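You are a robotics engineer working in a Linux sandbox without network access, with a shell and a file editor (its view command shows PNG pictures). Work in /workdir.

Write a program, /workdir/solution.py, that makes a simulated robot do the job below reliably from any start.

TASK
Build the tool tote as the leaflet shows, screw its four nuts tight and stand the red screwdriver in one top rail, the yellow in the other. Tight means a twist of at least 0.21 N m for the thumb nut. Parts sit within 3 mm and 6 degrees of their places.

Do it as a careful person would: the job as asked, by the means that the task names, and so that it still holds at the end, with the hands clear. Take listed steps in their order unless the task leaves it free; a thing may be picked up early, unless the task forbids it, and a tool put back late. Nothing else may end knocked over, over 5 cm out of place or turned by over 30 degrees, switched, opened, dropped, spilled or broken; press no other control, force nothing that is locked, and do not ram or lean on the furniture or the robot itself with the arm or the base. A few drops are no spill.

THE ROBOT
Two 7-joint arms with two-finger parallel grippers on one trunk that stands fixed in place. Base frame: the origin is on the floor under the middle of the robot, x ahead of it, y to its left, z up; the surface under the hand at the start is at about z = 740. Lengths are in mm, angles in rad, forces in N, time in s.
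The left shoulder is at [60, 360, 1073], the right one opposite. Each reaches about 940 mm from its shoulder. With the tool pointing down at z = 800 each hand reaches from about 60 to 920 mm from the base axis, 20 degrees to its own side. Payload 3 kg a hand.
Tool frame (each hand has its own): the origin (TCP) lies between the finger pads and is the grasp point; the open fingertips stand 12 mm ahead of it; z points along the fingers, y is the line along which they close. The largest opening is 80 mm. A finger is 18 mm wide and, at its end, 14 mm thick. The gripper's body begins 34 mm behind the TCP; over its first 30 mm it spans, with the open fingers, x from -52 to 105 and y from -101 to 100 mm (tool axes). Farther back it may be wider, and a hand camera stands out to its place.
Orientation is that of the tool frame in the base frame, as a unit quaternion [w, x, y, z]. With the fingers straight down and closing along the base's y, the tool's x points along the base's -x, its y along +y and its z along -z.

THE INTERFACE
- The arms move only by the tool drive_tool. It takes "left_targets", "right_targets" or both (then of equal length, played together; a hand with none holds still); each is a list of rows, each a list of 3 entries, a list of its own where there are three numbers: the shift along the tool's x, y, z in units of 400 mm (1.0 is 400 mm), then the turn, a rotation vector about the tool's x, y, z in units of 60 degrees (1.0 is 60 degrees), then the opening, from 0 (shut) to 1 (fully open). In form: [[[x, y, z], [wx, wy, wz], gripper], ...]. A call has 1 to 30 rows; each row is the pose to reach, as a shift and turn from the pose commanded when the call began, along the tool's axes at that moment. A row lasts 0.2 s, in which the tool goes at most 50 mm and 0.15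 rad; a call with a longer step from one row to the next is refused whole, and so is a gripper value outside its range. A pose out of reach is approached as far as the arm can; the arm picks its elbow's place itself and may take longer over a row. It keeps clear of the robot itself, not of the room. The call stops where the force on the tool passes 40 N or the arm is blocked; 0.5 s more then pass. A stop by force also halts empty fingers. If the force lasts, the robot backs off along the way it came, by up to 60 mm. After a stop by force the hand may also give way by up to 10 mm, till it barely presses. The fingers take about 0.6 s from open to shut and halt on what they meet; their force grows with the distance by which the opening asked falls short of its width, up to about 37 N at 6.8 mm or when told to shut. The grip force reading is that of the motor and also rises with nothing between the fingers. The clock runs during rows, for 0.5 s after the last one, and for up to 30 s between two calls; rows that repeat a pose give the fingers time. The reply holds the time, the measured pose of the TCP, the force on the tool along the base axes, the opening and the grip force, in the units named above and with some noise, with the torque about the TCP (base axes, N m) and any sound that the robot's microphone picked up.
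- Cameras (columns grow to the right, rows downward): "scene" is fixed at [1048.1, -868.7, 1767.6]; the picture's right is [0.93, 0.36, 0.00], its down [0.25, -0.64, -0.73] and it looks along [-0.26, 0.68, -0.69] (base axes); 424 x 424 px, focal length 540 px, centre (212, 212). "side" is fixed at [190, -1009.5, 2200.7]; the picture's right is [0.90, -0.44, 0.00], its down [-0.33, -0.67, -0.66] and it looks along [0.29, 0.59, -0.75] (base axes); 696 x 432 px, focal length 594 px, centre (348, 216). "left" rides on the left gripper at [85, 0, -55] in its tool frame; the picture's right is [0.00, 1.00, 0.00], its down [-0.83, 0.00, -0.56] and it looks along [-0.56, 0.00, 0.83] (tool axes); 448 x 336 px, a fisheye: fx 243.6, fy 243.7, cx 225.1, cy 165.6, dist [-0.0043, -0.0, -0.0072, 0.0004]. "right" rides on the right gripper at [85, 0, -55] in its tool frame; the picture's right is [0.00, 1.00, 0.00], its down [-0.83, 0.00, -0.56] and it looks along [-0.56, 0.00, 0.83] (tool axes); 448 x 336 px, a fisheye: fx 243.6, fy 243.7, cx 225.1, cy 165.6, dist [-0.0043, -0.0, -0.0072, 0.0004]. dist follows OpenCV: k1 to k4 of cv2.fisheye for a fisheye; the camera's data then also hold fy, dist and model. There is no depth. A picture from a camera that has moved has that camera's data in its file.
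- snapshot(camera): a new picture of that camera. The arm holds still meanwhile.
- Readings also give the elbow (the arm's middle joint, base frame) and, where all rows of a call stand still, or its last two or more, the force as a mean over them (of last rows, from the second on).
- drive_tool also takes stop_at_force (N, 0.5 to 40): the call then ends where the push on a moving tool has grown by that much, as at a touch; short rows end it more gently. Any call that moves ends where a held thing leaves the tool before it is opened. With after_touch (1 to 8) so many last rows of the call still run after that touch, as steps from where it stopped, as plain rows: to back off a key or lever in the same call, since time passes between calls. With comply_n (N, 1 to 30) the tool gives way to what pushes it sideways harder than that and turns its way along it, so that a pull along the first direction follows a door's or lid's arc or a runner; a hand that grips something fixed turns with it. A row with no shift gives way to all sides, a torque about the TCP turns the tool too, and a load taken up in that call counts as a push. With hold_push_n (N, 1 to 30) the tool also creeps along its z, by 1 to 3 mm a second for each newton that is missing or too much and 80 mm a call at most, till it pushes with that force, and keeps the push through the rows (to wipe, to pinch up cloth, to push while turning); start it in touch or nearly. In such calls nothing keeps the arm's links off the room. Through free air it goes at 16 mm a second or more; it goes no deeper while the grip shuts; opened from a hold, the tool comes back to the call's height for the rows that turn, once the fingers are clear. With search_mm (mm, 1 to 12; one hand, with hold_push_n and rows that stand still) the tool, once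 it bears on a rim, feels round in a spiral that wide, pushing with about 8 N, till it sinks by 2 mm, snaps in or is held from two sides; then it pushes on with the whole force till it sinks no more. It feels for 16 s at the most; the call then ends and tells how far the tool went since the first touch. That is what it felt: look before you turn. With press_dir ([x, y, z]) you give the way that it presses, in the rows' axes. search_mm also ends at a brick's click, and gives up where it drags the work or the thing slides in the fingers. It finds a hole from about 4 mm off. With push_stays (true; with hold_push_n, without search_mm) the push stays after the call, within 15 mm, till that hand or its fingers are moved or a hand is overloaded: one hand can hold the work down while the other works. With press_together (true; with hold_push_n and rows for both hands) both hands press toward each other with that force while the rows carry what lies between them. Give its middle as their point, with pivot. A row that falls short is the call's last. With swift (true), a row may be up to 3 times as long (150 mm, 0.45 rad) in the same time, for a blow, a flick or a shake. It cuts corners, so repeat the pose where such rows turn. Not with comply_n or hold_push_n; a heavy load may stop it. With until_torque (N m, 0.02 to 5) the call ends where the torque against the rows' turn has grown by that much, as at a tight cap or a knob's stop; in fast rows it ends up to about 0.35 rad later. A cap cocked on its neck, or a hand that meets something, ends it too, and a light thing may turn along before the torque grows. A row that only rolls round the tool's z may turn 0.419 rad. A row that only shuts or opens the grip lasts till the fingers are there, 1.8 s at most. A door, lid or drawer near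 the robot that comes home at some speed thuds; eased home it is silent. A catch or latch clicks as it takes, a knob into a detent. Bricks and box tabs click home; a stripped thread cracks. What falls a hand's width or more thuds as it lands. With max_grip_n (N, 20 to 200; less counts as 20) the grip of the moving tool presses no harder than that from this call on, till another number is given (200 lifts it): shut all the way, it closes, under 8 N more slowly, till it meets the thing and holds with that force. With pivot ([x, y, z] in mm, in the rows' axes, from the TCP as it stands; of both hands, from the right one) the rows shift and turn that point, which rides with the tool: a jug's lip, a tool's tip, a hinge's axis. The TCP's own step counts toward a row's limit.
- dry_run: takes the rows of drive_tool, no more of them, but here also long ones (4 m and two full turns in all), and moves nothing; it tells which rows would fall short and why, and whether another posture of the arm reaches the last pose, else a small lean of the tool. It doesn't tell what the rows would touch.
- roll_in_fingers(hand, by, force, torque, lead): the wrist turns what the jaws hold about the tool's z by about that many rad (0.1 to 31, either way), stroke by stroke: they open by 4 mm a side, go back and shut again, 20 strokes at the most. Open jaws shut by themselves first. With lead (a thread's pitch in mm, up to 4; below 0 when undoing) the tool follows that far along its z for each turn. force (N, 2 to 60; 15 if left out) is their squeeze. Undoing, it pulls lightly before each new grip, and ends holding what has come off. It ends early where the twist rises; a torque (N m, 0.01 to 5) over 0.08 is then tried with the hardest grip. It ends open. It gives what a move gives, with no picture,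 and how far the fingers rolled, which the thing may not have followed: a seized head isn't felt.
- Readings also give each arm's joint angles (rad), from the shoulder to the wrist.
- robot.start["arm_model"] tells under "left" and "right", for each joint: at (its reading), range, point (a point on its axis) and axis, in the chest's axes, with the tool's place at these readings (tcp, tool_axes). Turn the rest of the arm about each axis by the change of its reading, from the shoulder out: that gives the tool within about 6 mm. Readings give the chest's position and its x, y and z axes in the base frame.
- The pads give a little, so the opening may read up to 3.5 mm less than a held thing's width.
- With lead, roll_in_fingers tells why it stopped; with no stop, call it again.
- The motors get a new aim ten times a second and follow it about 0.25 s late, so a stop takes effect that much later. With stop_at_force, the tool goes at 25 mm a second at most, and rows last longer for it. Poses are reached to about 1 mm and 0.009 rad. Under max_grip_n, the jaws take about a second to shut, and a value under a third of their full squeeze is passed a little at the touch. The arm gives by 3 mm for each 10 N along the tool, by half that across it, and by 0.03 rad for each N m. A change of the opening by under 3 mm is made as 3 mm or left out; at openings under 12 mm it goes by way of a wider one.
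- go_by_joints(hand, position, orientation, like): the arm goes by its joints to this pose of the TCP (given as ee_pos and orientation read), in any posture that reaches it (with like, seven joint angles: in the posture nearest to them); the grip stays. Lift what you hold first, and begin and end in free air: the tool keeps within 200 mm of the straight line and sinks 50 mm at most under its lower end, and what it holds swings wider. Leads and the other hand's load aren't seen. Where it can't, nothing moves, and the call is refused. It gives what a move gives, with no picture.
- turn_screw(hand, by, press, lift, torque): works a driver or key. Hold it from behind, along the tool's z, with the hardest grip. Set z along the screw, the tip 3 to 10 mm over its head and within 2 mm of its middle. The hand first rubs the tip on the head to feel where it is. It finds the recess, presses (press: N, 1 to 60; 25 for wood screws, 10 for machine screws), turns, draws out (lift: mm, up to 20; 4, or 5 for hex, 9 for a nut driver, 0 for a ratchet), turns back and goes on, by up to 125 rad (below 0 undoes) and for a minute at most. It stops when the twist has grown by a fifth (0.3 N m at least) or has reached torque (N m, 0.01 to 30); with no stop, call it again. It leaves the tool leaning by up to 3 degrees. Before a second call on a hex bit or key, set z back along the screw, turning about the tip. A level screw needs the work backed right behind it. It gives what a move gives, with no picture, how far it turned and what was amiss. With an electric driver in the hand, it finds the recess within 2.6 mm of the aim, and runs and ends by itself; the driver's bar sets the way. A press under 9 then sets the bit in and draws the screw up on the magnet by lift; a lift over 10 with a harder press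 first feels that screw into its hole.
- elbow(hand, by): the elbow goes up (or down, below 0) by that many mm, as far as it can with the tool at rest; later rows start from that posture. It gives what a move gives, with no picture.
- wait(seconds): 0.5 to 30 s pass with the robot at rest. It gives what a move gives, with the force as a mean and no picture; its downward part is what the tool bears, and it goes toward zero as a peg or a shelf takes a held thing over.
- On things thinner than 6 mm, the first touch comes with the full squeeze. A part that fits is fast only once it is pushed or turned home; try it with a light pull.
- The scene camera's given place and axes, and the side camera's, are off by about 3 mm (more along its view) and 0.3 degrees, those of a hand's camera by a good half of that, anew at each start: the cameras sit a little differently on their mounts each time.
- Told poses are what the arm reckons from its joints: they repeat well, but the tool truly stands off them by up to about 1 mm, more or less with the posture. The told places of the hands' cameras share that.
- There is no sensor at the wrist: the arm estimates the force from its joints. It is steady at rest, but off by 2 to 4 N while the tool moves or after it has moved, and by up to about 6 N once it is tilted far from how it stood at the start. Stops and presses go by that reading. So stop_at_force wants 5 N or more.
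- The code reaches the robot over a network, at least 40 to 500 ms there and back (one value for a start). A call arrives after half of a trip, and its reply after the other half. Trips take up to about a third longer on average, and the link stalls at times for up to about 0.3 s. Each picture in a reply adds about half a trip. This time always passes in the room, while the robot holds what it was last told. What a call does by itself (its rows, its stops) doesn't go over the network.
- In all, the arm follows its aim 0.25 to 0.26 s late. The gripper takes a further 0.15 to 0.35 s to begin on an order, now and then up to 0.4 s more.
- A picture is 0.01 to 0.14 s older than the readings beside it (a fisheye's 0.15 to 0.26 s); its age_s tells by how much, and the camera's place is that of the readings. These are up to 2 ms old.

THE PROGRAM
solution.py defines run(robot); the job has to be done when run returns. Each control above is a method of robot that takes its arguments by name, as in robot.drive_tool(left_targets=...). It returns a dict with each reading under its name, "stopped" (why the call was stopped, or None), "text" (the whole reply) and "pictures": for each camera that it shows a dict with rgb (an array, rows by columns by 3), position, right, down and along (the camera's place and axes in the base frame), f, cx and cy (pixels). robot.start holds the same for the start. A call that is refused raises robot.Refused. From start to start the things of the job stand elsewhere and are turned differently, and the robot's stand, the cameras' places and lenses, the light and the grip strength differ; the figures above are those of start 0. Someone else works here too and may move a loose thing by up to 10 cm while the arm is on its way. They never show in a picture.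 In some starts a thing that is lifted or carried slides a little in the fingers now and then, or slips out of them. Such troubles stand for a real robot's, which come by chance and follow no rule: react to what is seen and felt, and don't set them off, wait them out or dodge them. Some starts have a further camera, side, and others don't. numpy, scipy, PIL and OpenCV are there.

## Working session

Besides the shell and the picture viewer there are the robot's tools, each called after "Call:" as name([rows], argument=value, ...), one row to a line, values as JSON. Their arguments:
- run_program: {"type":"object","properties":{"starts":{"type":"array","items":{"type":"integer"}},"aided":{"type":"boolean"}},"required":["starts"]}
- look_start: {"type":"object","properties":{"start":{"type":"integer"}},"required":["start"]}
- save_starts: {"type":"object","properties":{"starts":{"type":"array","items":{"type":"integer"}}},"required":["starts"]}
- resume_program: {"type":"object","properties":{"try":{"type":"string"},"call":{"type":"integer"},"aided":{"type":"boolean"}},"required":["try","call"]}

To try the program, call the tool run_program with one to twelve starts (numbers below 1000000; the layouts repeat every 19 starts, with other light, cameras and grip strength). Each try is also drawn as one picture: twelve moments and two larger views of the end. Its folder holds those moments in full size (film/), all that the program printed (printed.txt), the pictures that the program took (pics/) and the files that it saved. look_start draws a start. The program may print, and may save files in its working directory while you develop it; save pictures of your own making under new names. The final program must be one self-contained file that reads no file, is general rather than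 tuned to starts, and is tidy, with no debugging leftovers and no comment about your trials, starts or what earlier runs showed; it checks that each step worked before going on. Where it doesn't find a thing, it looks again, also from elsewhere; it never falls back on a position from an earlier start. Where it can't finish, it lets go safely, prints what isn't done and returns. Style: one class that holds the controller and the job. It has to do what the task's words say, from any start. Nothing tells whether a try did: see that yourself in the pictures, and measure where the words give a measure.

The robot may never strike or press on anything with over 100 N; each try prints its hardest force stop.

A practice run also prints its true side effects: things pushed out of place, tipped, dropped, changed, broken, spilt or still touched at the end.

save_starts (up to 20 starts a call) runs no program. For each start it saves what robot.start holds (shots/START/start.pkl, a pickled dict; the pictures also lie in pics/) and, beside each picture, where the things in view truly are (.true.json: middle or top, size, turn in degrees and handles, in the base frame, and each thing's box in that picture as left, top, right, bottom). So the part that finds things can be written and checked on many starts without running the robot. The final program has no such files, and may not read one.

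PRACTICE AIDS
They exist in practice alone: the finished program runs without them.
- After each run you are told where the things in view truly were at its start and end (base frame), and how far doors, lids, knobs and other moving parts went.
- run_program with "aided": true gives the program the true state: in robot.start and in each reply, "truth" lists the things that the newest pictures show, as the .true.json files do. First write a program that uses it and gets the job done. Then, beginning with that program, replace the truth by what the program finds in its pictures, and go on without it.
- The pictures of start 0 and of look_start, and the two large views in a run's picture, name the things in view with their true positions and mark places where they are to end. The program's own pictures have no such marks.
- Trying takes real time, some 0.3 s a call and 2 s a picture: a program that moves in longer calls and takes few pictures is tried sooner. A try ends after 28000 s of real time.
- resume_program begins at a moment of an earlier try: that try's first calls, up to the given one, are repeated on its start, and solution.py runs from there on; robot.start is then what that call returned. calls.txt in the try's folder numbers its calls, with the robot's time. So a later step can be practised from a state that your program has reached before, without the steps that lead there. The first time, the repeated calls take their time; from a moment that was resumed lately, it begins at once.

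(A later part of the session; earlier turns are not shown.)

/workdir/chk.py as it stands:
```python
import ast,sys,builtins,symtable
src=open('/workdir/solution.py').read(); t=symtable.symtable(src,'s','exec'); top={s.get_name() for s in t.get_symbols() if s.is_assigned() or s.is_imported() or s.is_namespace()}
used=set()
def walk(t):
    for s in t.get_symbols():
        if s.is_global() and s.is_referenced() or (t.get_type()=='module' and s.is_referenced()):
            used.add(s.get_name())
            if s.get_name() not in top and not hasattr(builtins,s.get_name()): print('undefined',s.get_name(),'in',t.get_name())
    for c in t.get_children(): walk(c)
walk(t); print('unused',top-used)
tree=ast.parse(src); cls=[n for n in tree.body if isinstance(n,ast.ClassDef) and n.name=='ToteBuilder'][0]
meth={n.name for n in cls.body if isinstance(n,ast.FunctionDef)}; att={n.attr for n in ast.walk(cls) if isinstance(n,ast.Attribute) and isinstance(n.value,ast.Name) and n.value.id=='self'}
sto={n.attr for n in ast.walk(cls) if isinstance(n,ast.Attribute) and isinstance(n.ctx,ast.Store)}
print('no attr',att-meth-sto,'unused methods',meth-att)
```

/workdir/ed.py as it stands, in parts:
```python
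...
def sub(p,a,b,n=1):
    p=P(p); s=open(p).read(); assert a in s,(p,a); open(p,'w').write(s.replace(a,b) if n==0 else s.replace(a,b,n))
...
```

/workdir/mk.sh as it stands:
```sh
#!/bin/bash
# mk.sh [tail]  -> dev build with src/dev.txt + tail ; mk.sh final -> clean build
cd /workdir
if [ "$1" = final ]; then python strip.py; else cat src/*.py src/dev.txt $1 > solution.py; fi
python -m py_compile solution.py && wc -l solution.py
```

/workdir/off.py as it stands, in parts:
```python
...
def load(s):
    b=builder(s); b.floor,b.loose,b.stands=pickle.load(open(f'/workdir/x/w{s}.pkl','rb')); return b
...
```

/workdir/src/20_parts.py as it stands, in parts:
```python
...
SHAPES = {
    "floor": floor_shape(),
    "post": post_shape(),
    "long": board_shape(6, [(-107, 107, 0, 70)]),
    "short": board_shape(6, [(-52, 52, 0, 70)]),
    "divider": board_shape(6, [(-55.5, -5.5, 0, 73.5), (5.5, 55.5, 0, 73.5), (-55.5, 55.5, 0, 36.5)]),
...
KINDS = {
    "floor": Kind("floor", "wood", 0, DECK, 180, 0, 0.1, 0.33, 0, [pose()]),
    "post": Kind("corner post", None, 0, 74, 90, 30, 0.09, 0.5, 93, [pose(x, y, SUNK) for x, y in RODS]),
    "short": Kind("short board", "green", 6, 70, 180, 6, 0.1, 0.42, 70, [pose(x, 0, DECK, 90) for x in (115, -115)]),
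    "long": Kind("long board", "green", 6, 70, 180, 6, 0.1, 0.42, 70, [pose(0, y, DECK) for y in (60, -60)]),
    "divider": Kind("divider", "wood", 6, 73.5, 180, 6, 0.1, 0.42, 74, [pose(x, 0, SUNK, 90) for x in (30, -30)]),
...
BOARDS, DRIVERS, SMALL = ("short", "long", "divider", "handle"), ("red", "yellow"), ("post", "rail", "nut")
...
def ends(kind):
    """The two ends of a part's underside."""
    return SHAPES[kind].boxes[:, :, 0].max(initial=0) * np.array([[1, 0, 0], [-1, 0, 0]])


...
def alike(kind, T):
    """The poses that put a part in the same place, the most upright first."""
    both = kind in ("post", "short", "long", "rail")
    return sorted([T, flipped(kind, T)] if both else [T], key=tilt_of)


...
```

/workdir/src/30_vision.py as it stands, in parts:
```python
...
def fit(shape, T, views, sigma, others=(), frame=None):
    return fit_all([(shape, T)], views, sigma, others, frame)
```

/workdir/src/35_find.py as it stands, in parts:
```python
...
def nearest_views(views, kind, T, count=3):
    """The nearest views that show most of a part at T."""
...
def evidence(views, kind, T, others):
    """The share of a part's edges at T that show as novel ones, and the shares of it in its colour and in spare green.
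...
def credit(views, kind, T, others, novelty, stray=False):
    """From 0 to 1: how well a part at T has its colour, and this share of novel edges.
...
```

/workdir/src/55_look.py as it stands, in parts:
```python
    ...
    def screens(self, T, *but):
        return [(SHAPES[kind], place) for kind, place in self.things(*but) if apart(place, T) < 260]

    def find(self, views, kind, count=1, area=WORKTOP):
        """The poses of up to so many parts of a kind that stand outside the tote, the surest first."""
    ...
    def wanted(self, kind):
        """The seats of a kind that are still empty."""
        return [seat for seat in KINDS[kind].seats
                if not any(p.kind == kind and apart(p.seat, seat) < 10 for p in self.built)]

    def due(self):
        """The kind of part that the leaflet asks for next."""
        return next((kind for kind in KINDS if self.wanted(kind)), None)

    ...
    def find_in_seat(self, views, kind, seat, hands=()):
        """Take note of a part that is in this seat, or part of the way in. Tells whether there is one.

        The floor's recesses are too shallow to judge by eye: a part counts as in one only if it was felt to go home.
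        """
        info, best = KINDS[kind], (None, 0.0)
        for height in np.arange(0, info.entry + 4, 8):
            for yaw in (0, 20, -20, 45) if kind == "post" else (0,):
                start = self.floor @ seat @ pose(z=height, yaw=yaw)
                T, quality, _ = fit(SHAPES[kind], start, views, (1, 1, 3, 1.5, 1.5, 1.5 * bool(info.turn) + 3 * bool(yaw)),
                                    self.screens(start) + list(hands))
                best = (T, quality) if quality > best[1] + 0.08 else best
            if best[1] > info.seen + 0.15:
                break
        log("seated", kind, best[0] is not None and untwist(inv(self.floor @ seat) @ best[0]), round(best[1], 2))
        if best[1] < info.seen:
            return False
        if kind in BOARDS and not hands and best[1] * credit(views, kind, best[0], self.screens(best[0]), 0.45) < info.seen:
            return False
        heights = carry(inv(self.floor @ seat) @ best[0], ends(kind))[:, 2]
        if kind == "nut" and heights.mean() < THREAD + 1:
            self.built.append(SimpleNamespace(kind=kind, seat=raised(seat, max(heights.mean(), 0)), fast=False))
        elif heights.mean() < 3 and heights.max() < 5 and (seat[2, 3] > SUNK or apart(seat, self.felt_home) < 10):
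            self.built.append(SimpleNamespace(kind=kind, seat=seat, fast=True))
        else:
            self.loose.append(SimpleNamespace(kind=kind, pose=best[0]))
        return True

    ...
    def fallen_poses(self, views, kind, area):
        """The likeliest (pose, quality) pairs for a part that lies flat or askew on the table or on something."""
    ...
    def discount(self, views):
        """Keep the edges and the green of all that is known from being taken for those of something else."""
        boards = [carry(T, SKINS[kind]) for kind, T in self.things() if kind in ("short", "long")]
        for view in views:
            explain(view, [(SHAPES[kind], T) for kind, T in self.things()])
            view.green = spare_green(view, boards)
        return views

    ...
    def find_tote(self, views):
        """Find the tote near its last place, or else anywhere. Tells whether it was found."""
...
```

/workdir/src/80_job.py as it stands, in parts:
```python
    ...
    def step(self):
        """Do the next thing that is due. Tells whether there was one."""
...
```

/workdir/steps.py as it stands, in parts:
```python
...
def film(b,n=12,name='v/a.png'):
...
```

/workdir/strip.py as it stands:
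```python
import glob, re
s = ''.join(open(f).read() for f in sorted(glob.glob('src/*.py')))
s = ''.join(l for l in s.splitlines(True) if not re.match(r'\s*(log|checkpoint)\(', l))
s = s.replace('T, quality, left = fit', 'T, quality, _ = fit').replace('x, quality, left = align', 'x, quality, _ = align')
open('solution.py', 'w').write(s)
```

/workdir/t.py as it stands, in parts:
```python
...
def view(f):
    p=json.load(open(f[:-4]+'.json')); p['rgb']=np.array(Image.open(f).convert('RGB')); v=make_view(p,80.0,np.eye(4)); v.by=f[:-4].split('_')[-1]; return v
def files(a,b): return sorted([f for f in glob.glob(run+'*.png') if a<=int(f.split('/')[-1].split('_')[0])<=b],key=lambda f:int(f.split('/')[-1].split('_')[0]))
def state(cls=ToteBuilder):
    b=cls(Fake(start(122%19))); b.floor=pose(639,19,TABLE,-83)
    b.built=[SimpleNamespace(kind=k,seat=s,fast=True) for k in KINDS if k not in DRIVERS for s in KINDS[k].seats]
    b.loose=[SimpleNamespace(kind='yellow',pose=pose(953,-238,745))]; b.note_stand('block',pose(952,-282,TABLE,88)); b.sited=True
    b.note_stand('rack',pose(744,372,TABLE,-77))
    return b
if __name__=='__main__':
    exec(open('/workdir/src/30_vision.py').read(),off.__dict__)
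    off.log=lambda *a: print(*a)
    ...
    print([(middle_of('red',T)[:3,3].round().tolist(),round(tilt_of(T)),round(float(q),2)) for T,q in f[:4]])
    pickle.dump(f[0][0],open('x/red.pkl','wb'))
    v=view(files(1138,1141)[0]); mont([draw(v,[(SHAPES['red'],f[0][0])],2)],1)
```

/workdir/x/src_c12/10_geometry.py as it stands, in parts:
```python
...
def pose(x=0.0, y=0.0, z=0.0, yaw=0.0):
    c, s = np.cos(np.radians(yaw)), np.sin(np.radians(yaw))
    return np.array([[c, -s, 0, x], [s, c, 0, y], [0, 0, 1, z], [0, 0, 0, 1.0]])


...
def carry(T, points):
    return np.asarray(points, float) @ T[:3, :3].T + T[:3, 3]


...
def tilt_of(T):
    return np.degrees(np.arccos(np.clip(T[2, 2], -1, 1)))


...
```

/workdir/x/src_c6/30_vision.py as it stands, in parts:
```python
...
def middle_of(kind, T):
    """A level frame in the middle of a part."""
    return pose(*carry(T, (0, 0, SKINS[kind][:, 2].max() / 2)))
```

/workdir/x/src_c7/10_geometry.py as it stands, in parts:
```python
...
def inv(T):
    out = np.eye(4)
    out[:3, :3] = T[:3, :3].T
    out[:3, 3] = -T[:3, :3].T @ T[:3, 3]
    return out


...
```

View /workdir/x/m122.png

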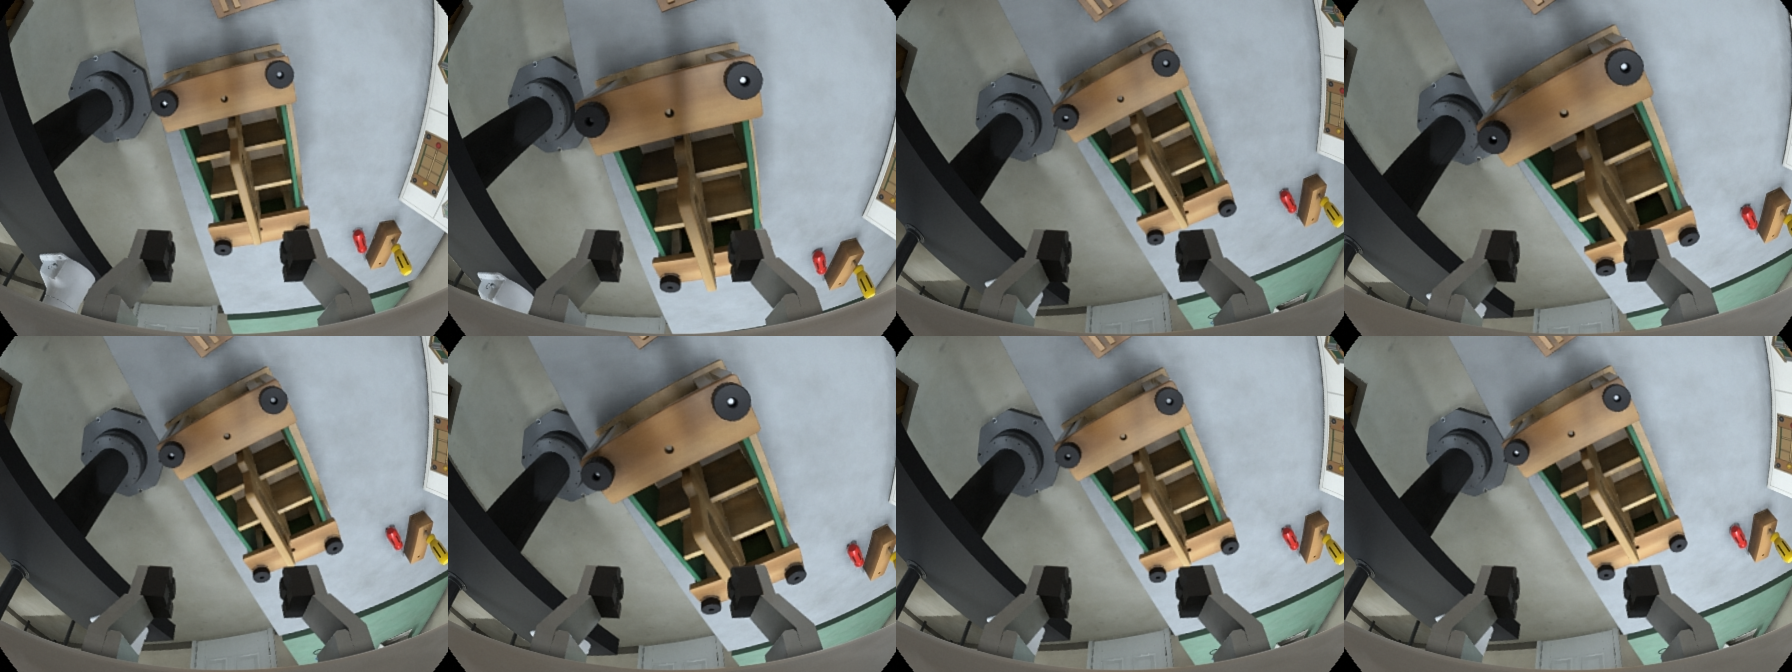

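```bash
cd /workdir && cat > t3.py <<'EOF'
from t import *
import sys
a,bb=int(sys.argv[1]),int(sys.argv[2])
fs=files(a,bb)
vs=[view(f) for f in fs]; b=state(); b.find_tote(vs); b.loose=[]; b.discount(vs)
kind='red'; info=KINDS[kind]
for seat in b.wanted(kind):
    near=nearest_views(vs,kind,b.floor@seat)
    for h in np.arange(0,info.entry+4,8):
        start=b.floor@seat@pose(z=h)
        T,q,_=fit(SHAPES[kind],start,near,(1,1,3,1.5,1.5,1.5*bool(info.turn)),b.screens(start))
        print(a,(b.floor@seat)[:3,3].round(),h,round(q,2),round(float(credit(near,kind,T,b.screens(T),0.45)),2))
EOF
(python t3.py 964 995 & python t3.py 1009 1040 & python t3.py 1170 1202 & wait) 2>&1 | tail -60; grep -n "def credit" -A28 src/*.py | cut -d- -f3-; grep -n '"red"\|"yellow"' src/*.py; grep -n "find_in_seat" src/*.py
```

```text
964 [651. -79. 781.] 0 0.16 0.0
964 [651. -79. 781.] 8 0.23 0.0
964 [651. -79. 781.] 16 0.21 0.0
964 [651. -79. 781.] 24 0.24 0.0
964 [651. -79. 781.] 32 0.22 0.0
964 [651. -79. 781.] 40 0.22 0.0
964 [651. -79. 781.] 48 0.2 0.0
964 [651. -79. 781.] 56 0.21 0.0
1170 [651. -79. 781.] 0 0.16 0.0
1170 [651. -79. 781.] 8 0.2 0.0
1170 [651. -79. 781.] 16 0.2 0.0
1170 [651. -79. 781.] 24 0.24 0.0
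1170 [651. -79. 781.] 32 0.22 0.0
1170 [651. -79. 781.] 40 0.23 0.0
1170 [651. -79. 781.] 48 0.2 0.0
1170 [651. -79. 781.] 56 0.2 0.0
1009 [651. -79. 781.] 0 0.24 0.0
1009 [651. -79. 781.] 8 0.19 0.0
1009 [651. -79. 781.] 16 0.18 0.0
1009 [651. -79. 781.] 24 0.23 0.0
1009 [651. -79. 781.] 32 0.17 0.0
1009 [651. -79. 781.] 40 0.24 0.0
1009 [651. -79. 781.] 48 0.22 0.0
1009 [651. -79. 781.] 56 0.22 0.0
src/35_find.py:238:def credit(views, kind, T, others, novelty, stray=False):
    """From 0 to 1: how well a part at T has its colour, and this share of novel edges.

    For a stray green board, green that nothing else accounts for makes up for some of the edges.
    """
    novel, coloured, green = evidence(views, kind, T, others)
    edges, green = min(1.0, novel / novelty), green * stray * (KINDS[kind].colour == "green")
    return max(edges, (edges + green) / 2) * (min(1.0, coloured / 0.3) if KINDS[kind].colour else 1.0)


src/20_parts.py:67:    "red": driver_shape(),
src/20_parts.py:68:    "yellow": driver_shape(),
src/20_parts.py:90:    "red": Kind("red screwdriver", "red", 5, 105, 0, 26, 0.04, 0.3, 57, HOLES[:1]),
src/20_parts.py:91:    "yellow": Kind("yellow screwdriver", "yellow", 5, 105, 0, 26, 0.04, 0.3, 57, HOLES[1:]),
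src/20_parts.py:93:BOARDS, DRIVERS, SMALL = ("short", "long", "divider", "handle"), ("red", "yellow"), ("post", "rail", "nut")
src/35_find.py:11:    if colour == "red":
src/35_find.py:13:    if colour == "yellow":
src/60_plan.py:194:                if self.way_cost(hand, [T @ driver.pose @ grasp for T in route], gape("red", grasp), self.cloud(*load), 4):
src/55_look.py:115:    def find_in_seat(self, views, kind, seat, hands=()):
src/55_look.py:216:            self.find_in_seat(nearest_views(views, kind, self.floor @ seat), kind, seat)
src/65_handle.py:160:        if not self.find_in_seat([own] + self.side_views(hand, 2, placed), part.kind, move.seat, [self.hand_at(hand)]):
```

```bash
cd /workdir && grep -n "def put_in" -A75 src/65_handle.py | cut -d- -f2-; cat off.py | head -40; cat dry.py | head -60
```

```text
139:    def put_in(self, move):
        """Take a part, lower it into its seat and see that it sits there."""
        hand, part, info = move.hand, move.part, KINDS[move.part.kind]
        self.bring_over(move, move.seat)
        height = info.entry
        for attempt, (dx, dy, yaw) in enumerate(DITHER):
            goal = self.line_up(hand, move.seat @ pose(dx, dy, 0, yaw), height + 5, 1 if attempt else 3)
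            height = self.lower(hand, goal)
            if attempt and part.kind == "divider" and 2.3 < height < 7:     # on the rim of its groove
                self.drive(hand, [self.aim[hand]] * 3, hold_push_n=6, search_mm=2, press_dir=(-goal[2, :3]).tolist())
                height = self.over(hand, goal)
            log("height", part.kind, attempt, round(height, 1))
            if height < (12 if part.kind == "rail" else 2.3):       # a rail that is on its rods drops the rest
                break
            self.move(hand, raised(self.aim[hand], height + 5 - self.over(hand, goal)), step=5, rest=2)
        else:
            raise Trouble(f"a {info.name} does not go into its place")
        self.felt_home = move.seat
        self.let_go(hand)
        own, placed = self.look(hand), [(SHAPES[part.kind], self.floor @ move.seat)]
        self.floor = self.tote_in(own, 1.5, placed)
        if not self.find_in_seat([own] + self.side_views(hand, 2, placed), part.kind, move.seat, [self.hand_at(hand)]):
            raise Trouble(f"a {info.name} is not seen in its place")

    def slide_board(self, board, good):
        """Draw a long board along its slot, so that the hand can take it beside the handle board."""
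        shifts = [side * length * board.pose[:2, 0] for length in (60, 70, 50) for side in (1, -1)]
        move = self.plan_slide(board, AT_BOARD_END, shifts, good)
        if move:
            self.take_hold(move.hand, board, move.grasp)
            self.move(move.hand, raised(move.shift @ stance(board.pose) @ move.grasp, 0.5), step=8, stop_at_force=15)
            board.pose = upright(self.tcp(move.hand) @ board.grasp)
            self.let_go(move.hand)
        return bool(move)

    def slide(self, part, good):
        """Draw a part over the table with the fingertips on its top, to where the fingers can get around it."""
        move = self.plan_fingertip_slide(part, good)
        if not move:
            return False
        hand = move.hand
        self.come_to(hand, part, move.grasp)
        self.move(hand, raised(stance(part.pose) @ move.grasp, 6), step=20)
        self.feel(hand, raised(stance(part.pose) @ move.grasp, -6), 5)
        start = self.aim[hand]
        path = between(self.shoulder[hand], start, move.shift @ start, 10)
        self.drive(hand, [start] * 8 + path, hold_push_n=8, press_dir=(-start[2, :3]).tolist())
        part.pose = pose(*(self.tcp(hand) - start)[:2, 3]) @ part.pose
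        self.move(hand, raised(self.aim[hand], 10), step=10)
        self.move(hand, self.aim[hand] @ pose(z=-60), rest=2)
        if fallen(part.pose):
            raise Trouble(f"a {KINDS[part.kind].name} that had fallen was drawn into the open")
        self.sight(hand, part, 8)
        return True

    def pull_block(self, move, keep_off):
        """Pull the screwdrivers' block, unless a part has to be taken out of its way first."""
        tree = cKDTree(move.swept[:, :2])
        blocking = [p for p in self.small() if tree.query(carry(p.pose, footprint(p.kind))[:, :2])[0].min() < 8]
        if blocking:
            return self.put_aside(blocking, np.r_[keep_off, move.swept])
        hand, driver, block = move.hand, move.part, self.block_load()[0]
        self.block_home = block.pose if self.block_home is None else self.block_home
        self.take_hold(hand, driver, move.grasp)
        start = self.aim[hand]
        self.move(hand, move.shift @ start, step=8, stop_at_force=12)
        for part in self.block_load():
            part.pose = pose(*(self.aim[hand] - start)[:2, 3]) @ part.pose
        self.let_go(hand)
        if apart(block.pose, self.block_home) < 20:
            self.block_home = None
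        return True

    def shift_block(self, part, keep_off, good):
        """Pull the screwdrivers' block aside if only that lets a hand move the part."""
        def movable(p):
import glob,pickle,json,sys,time
exec(''.join(open(f).read() for f in sorted(glob.glob('/workdir/src/*.py'))))
from tl import truth,start
def svrun(s): return f'runs/{"004" if s<10 else "005"}_start{s}'
CAM_IN_TOOL=np.eye(4); CAM_IN_TOOL[:3,:3]=np.array([[0,1,0],[-.8275,0,-.5614],[-.5614,0,.8275]]).T; CAM_IN_TOOL[:3,3]=(85,0,-55)
def oldview(run,n,mount=np.eye(4)):
    p,l=pickle.load(open(f'{run}/{n}.pkl','rb'))
    v=make_view(p,79.9,mount); v.tool=v.told@inv(CAM_IN_TOOL); return v
def R(n,s): return f'/workdir/runs/{n:03d}_start{s}'
def pv(run,k,mount=np.eye(4)):
    p,cam,l,tr=pickle.load(open(f'{run}/p{k:03d}.pkl','rb'))
    v=make_view(p,l[cam+'_gripper_width'],mount); v.truth=tr; v.cam=cam; v.last=l; v.raw=p['rgb']
    w,*xyz=l[cam+'_orientation']; v.tool=pose(*l[cam+'_ee_pos']); v.tool[:3,:3]=Rotation.from_quat([*xyz,w]).as_matrix()
    return v
def tpose(t,dyaw=0): return pose(t['centre'][0],t['centre'][1],t['foot_top_z'][0],t['yaw']+dyaw)
def draw(v,items=(),sc=3,others=(),gamma=.8):
    im=cv2.resize((255*(getattr(v,'raw',v.rgb)[:,:,::-1].clip(0,255)/255)**gamma).astype(np.uint8),None,fx=sc,fy=sc,interpolation=cv2.INTER_CUBIC)
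    for i,(shape,T) in enumerate(items):
        A=inv(v.pose)@T
        e=seen_edges(v,shape,A,screens_for(v,list(others)+[it for j,it in enumerate(items) if j!=i]))
        for a,b in pixels(v,carry(A,e)):
            a,b=a+.3*(b-a),a+.7*(b-a)
            cv2.line(im,tuple(np.rint(((a+.5)*sc-.5)*16).astype(int)),tuple(np.rint(((b+.5)*sc-.5)*16).astype(int)),(255,0,255),1,cv2.LINE_AA,4)
    return im
def mont(ims,ncol,name='v/a.png'):
    ims=list(ims)
    while len(ims)%ncol: ims.append(ims[0]*0)
    cv2.imwrite('/workdir/'+name,np.vstack([np.hstack(ims[i:i+ncol]) for i in range(0,len(ims),ncol)]))
np.set_printoptions(precision=2,suppress=True,linewidth=170)
class Fake:
    def __init__(s,st): s.start=st
def builder(s=0): return ToteBuilder(Fake(start(s%19)))
if __name__=='__main__':
    n,s,sc,nc=int(sys.argv[1]),int(sys.argv[2]),float(sys.argv[3]),int(sys.argv[4])
    mont([draw(pv(R(n,s),int(k)),sc=sc) for k in sys.argv[5:]],nc)

COL={'floor':(90,160,210),'post':(60,60,60),'short':(0,150,0),'long':(0,150,0),'divider':(0,110,190),'handle':(200,0,0),'rail':(0,120,255),'nut':(0,0,0),'red':(0,0,255),'yellow':(0,200,230),'rack':(200,200,200),'block':(170,170,170)}
def plot(items,title='',sc=.42,extra=()):
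    im=np.full((int(560*sc),int(1240*sc),3),255,np.uint8)
    P=lambda p: np.c_[(660-p[:,1])*sc,(1030-p[:,0])*sc].round().astype(np.int32)
# kinematic dry run of the planning on the offline worlds
from off import *
import off, traceback
off.log=lambda *a:None
class Dry(ToteBuilder):
    def tcp(s,h): return s.aim[h] if hasattr(s,'aim') else ToteBuilder.tcp(s,h)
    def drive(s,h,path,**o):
        for T in path:
            st,tu,*_=posture(s.shoulder[h],T)
            if st<0 or abs(tu)>161: s.notes.add(f'REACH {h} {st:.0f} {tu:.0f} {s.story[-1:]} {traceback.extract_stack()[-3].name} {traceback.extract_stack()[-4].name}')
        s.busy=h; s.rows+=len(path); s.calls+=1; s.aim[h]=path[-1]; return False
    def raise_elbow(s,h): pass
    def over(s,h,g): return 0
    def tighten(s,h,nut,first,swing): s.story.append(f'[{swing:.0f}]'); s.let_go(h); nut.fast=True; nut.seat[2,3]=RAIL_TOP
    def find_in_seat(s,v,kind,seat,hands=()): s.built.append(SimpleNamespace(kind=kind,seat=seat,fast=True)); return True
    def width(s,h): return s.w
    def take_hold(s,h,p,g): s.w=span(p.kind,g); ToteBuilder.take_hold(s,h,p,g)
    def look(s,h): return SimpleNamespace(by=h,hand=0,tool=0)
    def sight(s,*a): return True
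    sight_held=sight
    def tote_in(s,*a): return s.floor
    def side_views(s,*a): return []
    def hand_at(s,h): return 0
    def settle(s,h,T,*a): s.aim[h]=T
    def hand_over(s,h,pl): s.story.append('HANDOVER'); ToteBuilder.hand_over(s,h,pl)
    def lookout(s,h):
        T=ToteBuilder.lookout(s,h); s.story.append('NOLOOK' if T is None else '<%.0f>'%np.degrees(np.arcsin(abs(T[:2,1]@s.aim[OTHER[h]][:2,1])))); return T
    def pick(s,m):
        lean=np.degrees(np.arccos(-m.grasp[2,2])); s.story.append(f"{m.part.kind[:2]}{m.hand[0].upper()}{'>' if getattr(m,'place',pose())[2,3]<741 else ''}"+(f'/{lean:.0f}' if lean>1 else '')+(f'${m.cost:.0f}' if getattr(m,'cost',0)>4 else ''))
        ToteBuilder.pick(s,m)
    def slide(s,p,g):
        a=p.pose.copy(); m=s.slide0(p,g); s.story.append(f"slide-{p.kind[:2]}{s.busy[0].upper() if m else 0}{apart(a,p.pose):.0f}"); return m
    def slide0(s,p,g):
        try: return ToteBuilder.slide(s,p,g)
        except Trouble:
            T=levelled(p.kind,p.pose); p.pose=raised(T,TABLE-carry(T,SKINS[p.kind])[:,2].min()); return True
    def unused(s,p,*a):
        m=ToteBuilder.plan_slide(s,p,*a); s.story.append(f"slide-{p.kind[:2]}"+(f"{m.hand[0].upper()}{apart(m.place,p.pose):.0f}/{np.degrees(np.arccos(-m.grasp[2,2])):.0f}" if m else 'X')); return m
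    def pull_block(s,m,k): s.story.append(f'PULL{m.shift[:2,3]@s.block_load()[0].pose[:2,0]:.0f}'); return ToteBuilder.pull_block(s,m,k)
    def look_at_tote(s,h):
        ToteBuilder.look_at_tote(s,h); s.story.append(f'DRAG({s.floor[0,3]:.0f},{s.floor[1,3]:.0f},{yaw_of(s.floor):.0f}|{s.site_cost(s.floor):.0f})'); s.mid=s.things()
off.fit=lambda sh,T,*a,**k:(T,1,0)
def dry(n,w=None):
    b=Dry(Fake(start(n%19))); b.floor,b.loose,b.stands=w or pickle.load(open(f'x/w{n}.pkl','rb')); b.right_edge=min(b.right_edge,b.cloud()[:,1].min()); b.notes=set(); b.rows=b.calls=0; b.story=[]; b.mid=first=b.things(); t=time.time()
    try:
        for i in range(50):
            if not b.step() or time.time()-t>70: break
    except Trouble as e: b.story.append('TROUBLE '+str(e)); b.mid=b.things()
    except Exception: b.story.append(traceback.format_exc()[-600:])
    import re; st=re.sub(r'shL <\d+> shL <\d+> loL <\d+> loL <\d+> diL <\d+> diL <\d+> haL <\d+>','..',' '.join(b.story))
    print(n,st,*list(b.notes)[:2],f'[{b.rows*.2+b.calls:.0f}s cpu {time.time()-t:.0f}]',flush=True)
    return plot(b.mid,str(n),extra=[i for i in first if i[0] in('floor','post','nut','rail')])
if __name__=='__main__':
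    for n in map(int,sys.argv[1:]): cv2.imwrite(f'v/d{n}.png',dry(n))
```

```bash
cd /workdir && sed -i 's/b=state(); b.find_tote(vs)/b=state(); b.floor=b.floor@pose(yaw=180); b.find_tote(vs)/' t3.py && (python t3.py 964 995 & python t3.py 1009 1040 & python t3.py 1170 1202 & wait) 2>&1 | sort -s -n -k1,1| tail -60; grep -n "def evidence" -A28 src/35_find.py
```

```text
964 [627. 117. 781.] 0 0.24 0.0
964 [627. 117. 781.] 8 0.23 0.0
964 [627. 117. 781.] 16 0.26 0.0
964 [627. 117. 781.] 24 0.27 0.0
964 [627. 117. 781.] 32 0.3 0.0
964 [627. 117. 781.] 40 0.27 0.0
964 [627. 117. 781.] 48 0.33 0.0
964 [627. 117. 781.] 56 0.29 0.0
1009 [627. 117. 781.] 0 0.25 0.0
1009 [627. 117. 781.] 8 0.21 0.0
1009 [627. 117. 781.] 16 0.24 0.0
1009 [627. 117. 781.] 24 0.32 0.0
1009 [627. 117. 781.] 32 0.3 0.0
1009 [627. 117. 781.] 40 0.25 0.0
1009 [627. 117. 781.] 48 0.29 0.0
1009 [627. 117. 781.] 56 0.33 0.0
1170 [627. 117. 781.] 0 0.21 0.0
1170 [627. 117. 781.] 8 0.21 0.0
1170 [627. 117. 781.] 16 0.25 0.0
1170 [627. 117. 781.] 24 0.29 0.0
1170 [627. 117. 781.] 32 0.3 0.0
1170 [627. 117. 781.] 40 0.33 0.0
1170 [627. 117. 781.] 48 0.31 0.0
1170 [627. 117. 781.] 56 0.27 0.0
214:def evidence(views, kind, T, others):
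215-    """The share of a part's edges at T that show as novel ones, and the shares of it in its colour and in spare green.
216-
217-    What the other (shape, pose) pairs hide is left out.
218-    """
219-    middle = SKINS[kind].mean(0)
220-    points, novel, coloured, green = carry(T, middle + 0.85 * (SKINS[kind][::3] - middle)), [0], [0], [0]
221-    for view in views:
222-        pieces = edge_pixels(view, [(SHAPES[kind], T)], others)
223-        if not len(pieces):
224-            continue
225-        run = pieces[:, 1] - pieces[:, 0]
226-        angle = 2 * np.arctan2(run[:, 1], -run[:, 0])
227-        shown = sample(view.edges * view.novel[..., None], pieces.mean(1))
228-        novel += (shown[:, 0] * np.cos(angle) + shown[:, 1] * np.sin(angle) > 0.3).tolist()
229-        q = carry(inv(view.pose), points)
230-        free = in_picture(view, pixels(view, q))
231-        for shape, place, grow in screens_for(view, others):
232-            free &= ~screened(shape, inv(place)[:3, 3], carry(inv(place), q), grow + 2)
233-        coloured += tint(sample(view.rgb, pixels(view, q))[free] / view.white, KINDS[kind].colour).tolist()
234-        green += sample(view.green, pixels(view, q))[free].tolist()
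235-    return np.mean(novel), np.mean(coloured), np.mean(green)
236-
237-
238-def credit(views, kind, T, others, novelty, stray=False):
239-    """From 0 to 1: how well a part at T has its colour, and this share of novel edges.
240-
241-    For a stray green board, green that nothing else accounts for makes up for some of the edges.
242-    """
```

```bash
cd /workdir && python - <<'EOF'
from ed import *
sub('55','''        heights = carry(inv(self.floor @ seat) @ best[0], ends(kind))[:, 2]
''','''        if kind in DRIVERS and not hands and evidence(views, kind, best[0], self.screens(best[0]))[1] < 0.1:
            return False        # edges without the handle's colour are the tote's own
        heights = carry(inv(self.floor @ seat) @ best[0], ends(kind))[:, 2]
''')
EOF
cat > t4.py <<'EOF'
from t import *
import sys,t
exec(open('/workdir/src/30_vision.py').read(),off.__dict__)
mode=sys.argv[1]
if mode=='survey':
    a,bb=int(sys.argv[2]),int(sys.argv[3])
    vs=[view(f) for f in files(a,bb)]; b=state(); b.floor=b.floor@pose(yaw=180); b.find_tote(vs); b.loose=[]; b.discount(vs)
    seat=b.wanted('red')[0]
    print(a,'in seat:',b.find_in_seat(nearest_views(vs,'red',b.floor@seat),'red',seat))
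    for T in b.find(vs,'yellow',1): print(a,'yellow in block, colour share',evidence(nearest_views(vs,'yellow',T),'yellow',T,b.screens(T))[1])
    b.loose=[SimpleNamespace(kind='yellow',pose=T)]; b.discount(vs)
    f=b.fallen_poses(vs,'red',np.array([[700,990],[-500,-100]]))
    print(a,[(middle_of('red',T)[:3,3].round().tolist(),round(tilt_of(T)),round(float(q),2)) for T,q in f[:3]])
else:
    b=state(Dry); b.floor=b.floor@pose(yaw=180*int(sys.argv[2])); b.notes=set(); b.rows=b.calls=0; b.story=[]
    off.fit=lambda sh,T,*a,**k:(T,1,0)
    b.loose.append(SimpleNamespace(kind='red',pose=alike('red',pickle.load(open('x/red.pkl','rb')))[0]))
    try:
        for i in range(12):
            if not b.step(): break
    except Trouble as e: b.story.append('TROUBLE '+str(e))
    print('dry',sys.argv[2],b.story,b.notes,b.due())
EOF
(timeout 200 python t4.py survey 964 995 & timeout 200 python t4.py survey 1009 1040 & timeout 200 python t4.py dry 0 & timeout 200 python t4.py dry 1 & wait) 2>&1 | tail -30
```

```text
dry 0 ['slide-reR71', 'reR>/75', 'HANDOVER', '<7>', 'yeR/40$10', '<8>'] set() None
dry 1 ['slide-reR71', 'reR>/75', 'HANDOVER', '<23>', 'yeR/40$9', '<37>'] set() None
1009 in seat: False
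1009 yellow in block, colour share 0.745
1009 [([897.0, -283.0, 755.0], 89, 0.75), ([897.0, -283.0, 754.0], 89, 0.75), ([897.0, -283.0, 754.0], 89, 0.75)]
964 in seat: False
964 yellow in block, colour share 0.7386934673366834
964 [([898.0, -283.0, 754.0], 89, 0.8), ([898.0, -283.0, 754.0], 89, 0.8), ([898.0, -283.0, 754.0], 89, 0.8)]
```

```bash
cd /workdir && ./mk.sh final && python chk.py; diff x/final_v1.py solution.py; cp solution.py x/final_v2.py; python -c "import ast;ast.parse(open('solution.py').read())" && echo ok
```

```text
2485 solution.py
unused {'side_grasps', 'run', 'grasps'}
no attr set() unused methods {'build', '__init__'}
1448a1449,1450
>         if kind in DRIVERS and not hands and evidence(views, kind, best[0], self.screens(best[0]))[1] < 0.1:
>             return False        # edges without the handle's colour are the tote's own
ok
```

Call:
run_program(starts=[122,124,125,126])

```text
start 122: the program ran to its end; ended at 1878 s after 1036 calls; force stops 0; side effects: none; picture: runs/031_start122/film.png
truly, at the start (base frame, mm): tote floor middle [736.0, 52.0, 793.0], turned -89.0 degrees; slotted corner post middle [611.0, -176.0, 777.0], turned -24.0 degrees; slotted corner post middle [650.0, -284.0, 777.0], turned -35.0 degrees; slotted corner post middle [903.0, -133.0, 777.0], turned 110.0 degrees; slotted corner post middle [618.0, -472.0, 777.0], turned 133.0 degrees; long side board middle [744.0, 372.0, 781.0], turned -77.0 degrees; short end board middle [636.0, 276.0, 781.0], turned -77.0 degrees; notched divider middle [698.0, 288.0, 783.0], turned -77.0 degrees; long side board middle [805.0, 385.0, 781.0], turned -77.0 degrees; short end board middle [605.0, 413.0, 781.0], turned -77.0 degrees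; notched divider middle [667.0, 428.0, 783.0], turned -77.0 degrees; handle board middle [867.0, 399.0, 820.0], turned -77.0 degrees; top rail middle [744.0, -187.0, 745.0], turned -103.0 degrees; short screwdriver middle [951.0, -326.0, 812.0], turned -92.0 degrees; top rail middle [906.0, -450.0, 745.0], turned -88.0 degrees; short screwdriver middle [953.0, -238.0, 812.0], turned -92.0 degrees
truly, at the end (base frame, mm): tote floor middle [646.0, 4.0, 793.0], turned -84.0 degrees; slotted corner post middle [719.0, -104.0, 791.0], turned 6.0 degrees; slotted corner post middle [600.0, -117.0, 791.0], turned 7.0 degrees; slotted corner post middle [693.0, 124.0, 791.0], turned -174.0 degrees; slotted corner post middle [574.0, 111.0, 791.0], turned 97.0 degrees; long side board middle [587.0, -3.0, 793.0], turned -84.0 degrees; short end board middle [660.0, -110.0, 793.0], turned 7.0 degrees; notched divider middle [643.0, 34.0, 791.0], turned 7.0 degrees; long side board middle [706.0, 10.0, 793.0], turned -83.0 degrees; short end board middle [633.0, 117.0, 793.0], turned 7.0 degrees; notched divider middle [650.0, -26.0, 791.0], turned -173.0 degrees; handle board middle [646.0, 4.0, 828.0], turned -83.0 degrees; top rail middle [658.0, -100.0, 833.0], turned -83.0 degrees; short screwdriver middle [658.0, -95.0, 845.0], turned -10.0 degrees; top rail middle [635.0, 107.0, 833.0], turned 96.0 degrees; short screwdriver middle [635.0, 102.0, 845.0], turned -101.0 degrees
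Taking stock again: a top rail does not go into its place.
Taking stock again: a top rail does not go into its place.
The tote is built.

start 124: the program ran to its end; ended at 1633 s after 869 calls; force stops 0; side effects: none; picture: runs/031_start124/film.png
truly, at the start (base frame, mm): tote floor middle [730.0, 150.0, 793.0], turned -90.0 degrees; slotted corner post middle [679.0, -78.0, 777.0], turned 157.0 degrees; slotted corner post middle [638.0, -293.0, 777.0], turned -124.0 degrees; slotted corner post middle [736.0, -240.0, 777.0], turned 173.0 degrees; slotted corner post middle [667.0, -224.0, 777.0], turned 103.0 degrees; long side board middle [763.0, 471.0, 781.0], turned -85.0 degrees; short end board middle [643.0, 391.0, 781.0], turned -85.0 degrees; notched divider middle [706.0, 394.0, 783.0], turned -85.0 degrees; long side board middle [826.0, 476.0, 781.0], turned -85.0 degrees; short end board middle [632.0, 530.0, 781.0], turned -85.0 degrees; notched divider middle [694.0, 537.0, 783.0], turned -85.0 degrees; handle board middle [889.0, 481.0, 820.0], turned -85.0 degrees; top rail middle [573.0, 215.0, 745.0], turned -176.0 degrees; short screwdriver middle [831.0, -189.0, 812.0], turned -104.0 degrees; top rail middle [590.0, -141.0, 745.0], turned 170.0 degrees; short screwdriver middle [852.0, -104.0, 812.0], turned -104.0 degrees
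truly, at the end (base frame, mm): tote floor middle [613.0, -3.0, 793.0], turned -91.0 degrees; slotted corner post middle [551.0, -116.0, 791.0], turned 178.0 degrees; slotted corner post middle [556.0, 113.0, 791.0], turned -92.0 degrees; slotted corner post middle [670.0, -119.0, 791.0], turned 179.0 degrees; slotted corner post middle [676.0, 110.0, 791.0], turned 178.0 degrees; long side board middle [673.0, -4.0, 793.0], turned -91.0 degrees; short end board middle [611.0, -117.0, 793.0], turned -1.0 degrees; notched divider middle [613.0, -33.0, 791.0], turned 179.0 degrees; long side board middle [554.0, -1.0, 793.0], turned 89.0 degrees; short end board middle [615.0, 111.0, 793.0], turned -1.0 degrees; notched divider middle [614.0, 27.0, 791.0], turned 179.0 degrees; handle board middle [613.0, -3.0, 828.0], turned 88.0 degrees; top rail middle [611.0, -107.0, 833.0], turned -91.0 degrees; short screwdriver middle [615.0, 96.0, 845.0], turned -91.0 degrees; top rail middle [616.0, 101.0, 833.0], turned 88.0 degrees; short screwdriver middle [611.0, -102.0, 845.0], turned -30.0 degrees
The tote is built.

start 125: the program ran to its end; ended at 1748 s after 839 calls; force stops 0; side effects: none; picture: runs/031_start125/film.png
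truly, at the start (base frame, mm): tote floor middle [758.0, 44.0, 793.0], turned 176.0 degrees; slotted corner post middle [577.0, -143.0, 777.0], turned -82.0 degrees; slotted corner post middle [662.0, -325.0, 777.0], turned 31.0 degrees; slotted corner post middle [584.0, -85.0, 777.0], turned 176.0 degrees; slotted corner post middle [726.0, -328.0, 777.0], turned 35.0 degrees; long side board middle [718.0, 333.0, 781.0], turned -74.0 degrees; short end board middle [616.0, 231.0, 781.0], turned -74.0 degrees; notched divider middle [677.0, 246.0, 783.0], turned -74.0 degrees; long side board middle [779.0, 350.0, 781.0], turned -74.0 degrees; short end board middle [578.0, 366.0, 781.0], turned -74.0 degrees; notched divider middle [638.0, 385.0, 783.0], turned -74.0 degrees; handle board middle [839.0, 367.0, 820.0], turned -74.0 degrees; top rail middle [757.0, -140.0, 745.0], turned 109.0 degrees; short screwdriver middle [861.0, -343.0, 812.0], turned -114.0 degrees; top rail middle [711.0, -242.0, 745.0], turned -88.0 degrees; short screwdriver middle [896.0, -263.0, 812.0], turned -114.0 degrees
truly, at the end (base frame, mm): tote floor middle [643.0, -33.0, 793.0], turned -94.0 degrees; slotted corner post middle [575.0, -143.0, 791.0], turned -4.0 degrees; slotted corner post middle [591.0, 86.0, 791.0], turned -4.0 degrees; slotted corner post middle [694.0, -151.0, 791.0], turned -94.0 degrees; slotted corner post middle [711.0, 78.0, 791.0], turned 86.0 degrees; long side board middle [583.0, -29.0, 793.0], turned -94.0 degrees; short end board middle [652.0, 81.0, 793.0], turned -4.0 degrees; notched divider middle [641.0, -62.0, 791.0], turned -4.0 degrees; long side board middle [703.0, -36.0, 793.0], turned -94.0 degrees; short end board middle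 [636.0, -147.0, 793.0], turned -4.0 degrees; notched divider middle [645.0, -3.0, 791.0], turned -4.0 degrees; handle board middle [643.0, -33.0, 828.0], turned -94.0 degrees; top rail middle [651.0, 71.0, 833.0], turned 86.0 degrees; short screwdriver middle [636.0, -131.0, 845.0], turned -58.0 degrees; top rail middle [635.0, -136.0, 833.0], turned -94.0 degrees; short screwdriver middle [651.0, 67.0, 845.0], turned -133.0 degrees
The tote is built.

start 126: the program ran to its end; ended at 2066 s after 890 calls; force stops 0; side effects: none; picture: runs/031_start126/film.png
truly, at the start (base frame, mm): tote floor middle [732.0, 120.0, 793.0], turned -12.0 degrees; slotted corner post middle [563.0, -350.0, 777.0], turned 36.0 degrees; slotted corner post middle [879.0, -197.0, 777.0], turned 178.0 degrees; slotted corner post middle [776.0, -472.0, 777.0], turned -131.0 degrees; slotted corner post middle [723.0, -360.0, 777.0], turned -8.0 degrees; long side board middle [742.0, 401.0, 781.0], turned -99.0 degrees; short end board middle [607.0, 351.0, 781.0], turned -99.0 degrees; notched divider middle [669.0, 340.0, 783.0], turned -99.0 degrees; long side board middle [804.0, 392.0, 781.0], turned -99.0 degrees; short end board middle [628.0, 489.0, 781.0], turned -99.0 degrees; notched divider middle [690.0, 482.0, 783.0], turned -99.0 degrees; handle board middle [867.0, 383.0, 820.0], turned -99.0 degrees; top rail middle [701.0, -74.0, 745.0], turned -73.0 degrees; short screwdriver middle [917.0, -366.0, 812.0], turned -93.0 degrees; top rail middle [772.0, -232.0, 745.0], turned -91.0 degrees; short screwdriver middle [922.0, -278.0, 812.0], turned -93.0 degrees
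truly, at the end (base frame, mm): tote floor middle [666.0, 7.0, 793.0], turned -66.0 degrees; slotted corner post middle [674.0, 136.0, 791.0], turned 24.0 degrees; slotted corner post middle [768.0, -74.0, 791.0], turned -66.0 degrees; slotted corner post middle [658.0, -122.0, 791.0], turned -156.0 degrees; slotted corner post middle [565.0, 88.0, 791.0], turned -66.0 degrees; long side board middle [721.0, 32.0, 793.0], turned -66.0 degrees; short end board middle [713.0, -97.0, 793.0], turned -156.0 degrees; notched divider middle [678.0, -20.0, 791.0], turned -156.0 degrees; long side board middle [612.0, -17.0, 793.0], turned 114.0 degrees; short end board middle [620.0, 111.0, 793.0], turned -156.0 degrees; notched divider middle [655.0, 35.0, 791.0], turned -156.0 degrees; handle board middle [667.0, 7.0, 828.0], turned 114.0 degrees; top rail middle [709.0, -88.0, 833.0], turned -66.0 degrees; short screwdriver middle [708.0, -83.0, 845.0], turned -24.0 degrees; top rail middle [625.0, 102.0, 833.0], turned 114.0 degrees; short screwdriver middle [627.0, 97.0, 845.0], turned -129.0 degrees
Taking stock again: a top rail is not where it was.
The tote is built.
```

```bash
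cd /workdir && cmp solution.py x/final_v2.py && echo same; ls runs/031_start122 runs/031_start122/film; python - <<'EOF'
from PIL import Image
ims=[Image.open(f'runs/031_start{s}/film.png').convert('RGB') for s in (122,124,125,126)]
print(ims[0].size)
w,h=ims[0].size
cr=[im.crop((0,int(h*0.5),w,h)) for im in ims]
cr=[c.resize((900,int(c.size[1]*900/w))) for c in cr]
W=Image.new('RGB',(1800,2*cr[0].size[1]))
for i,c in enumerate(cr): W.paste(c,(900*(i%2),cr[0].size[1]*(i//2)))
W.save('x/end031.png')
EOF
grep -n -i "tight\|torque" solution.py | head -20; for s in $(seq 112 123); do echo "== $s"; cat runs/030_start$s/printed.txt; done
```

```text
same
runs/031_start122:
calls.txt
film
film.png
pics
printed.txt
solution.py

runs/031_start122/film:
00_0s.png
01_48s.png
02_92s.png
03_195s.png
04_306s.png
05_474s.png
06_653s.png
07_893s.png
08_1101s.png
09_1359s.png
10_1588s.png
11_1878s.png
(1280, 1000)
1107:TIGHT = (0.25, 0.3)                                         # N m: the twist asked for, with a margin for the reading's noise
1108:PAD_TORQUE = 0.012                                          # N m that the pads pass to a nut for each N of grip
1703:            tight = T[2, 2] < -0.5 and fingertips(T, opening) > TABLE + 0.5 and self.reaches(hand, T) and \
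1705:            if tight and not pinched(T, opening, span(part.kind, grasp), above(cloud, T[2, 3] - 45)):
1706:                yield Hold(hand, grasp, cost, tight + abs(T[1, 3] - self.shoulder[hand][1]) / 1000)
1726:                tight = self.way_cost(hand, way, KINDS[part.kind].width + 12, there, 2.5)
1727:                if tight and (not best or total + tight / 2 < best.cost):
1728:                    best = SimpleNamespace(cost=total + tight / 2, part=part, hand=hand, grasp=grasp, place=place @ turn)
2269:        self.tighten(hand, self.built[-1], first, swing)
2283:        self.tighten(hand, nut, first, swing)
2295:    def tighten(self, hand, nut, first, swing):
2296:        """Turn a nut stroke by stroke, slowly at the end, till it is down and has stood up to the torque twice running."""
2307:            tight = float(np.clip(PAD_TORQUE * self.now[hand + "_grip_force"], *TIGHT))
2308:            angle, step, torque = (min(swing, 50), 6, tight) if stops or left < 75 else (min(swing, left - 50), 23, 0.45)
2309:            stopped = self.drive(hand, rolled(self.aim[hand], angle, step), until_torque=torque)
== 112
Taking stock again: a corner post slipped out of the fingers.
Taking stock again: a corner post that had fallen was drawn into the open.
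Taking stock again: a corner post that had fallen was drawn into the open.
Taking stock again: a corner post that had fallen was drawn into the open.
Taking stock again: a corner post can't be brought to its place.
Taking stock again: a divider slipped out of the fingers.
Taking stock again: a red screwdriver slipped out of the fingers.
The tote is built.
== 113
Taking stock again: a corner post slipped out of the fingers.
Taking stock again: a top rail slipped out of the fingers.
Taking stock again: a thumb nut slipped out of the fingers.
The tote is built.
== 114
The tote is built.
== 115
The tote is built.
== 116
The tote is built.
== 117
Taking stock again: a long board slipped out of the fingers.
Taking stock again: the left arm did not get where it was sent.
Taking stock again: a divider slipped out of the fingers.
Taking stock again: a thumb nut slipped out of the fingers.
The tote is built.
== 118
Taking stock again: a long board slipped out of the fingers.
The tote is built.
== 119
Taking stock again: a corner post slipped out of the fingers.
The tote is built.
== 120
The tote is built.
== 121
The tote is built.
== 122
Taking stock again: a corner post does not go into its place.
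Taking stock again: a red screwdriver slipped out of the fingers.
Taking stock again: the fingers did not close on a red screwdriver.
Taking stock again: a red screwdriver is not where it was.
Taking stock again: a red screwdriver is not where it was.
Taking stock again: a red screwdriver is not where it was.
Taking stock again: a red screwdriver is not where it was.
Taking stock again: a red screwdriver is not where it was.
Taking stock again: a red screwdriver is not where it was.
Not done: 1 x red screwdriver, 1 x yellow screwdriver.
== 123
The tote is built.
```

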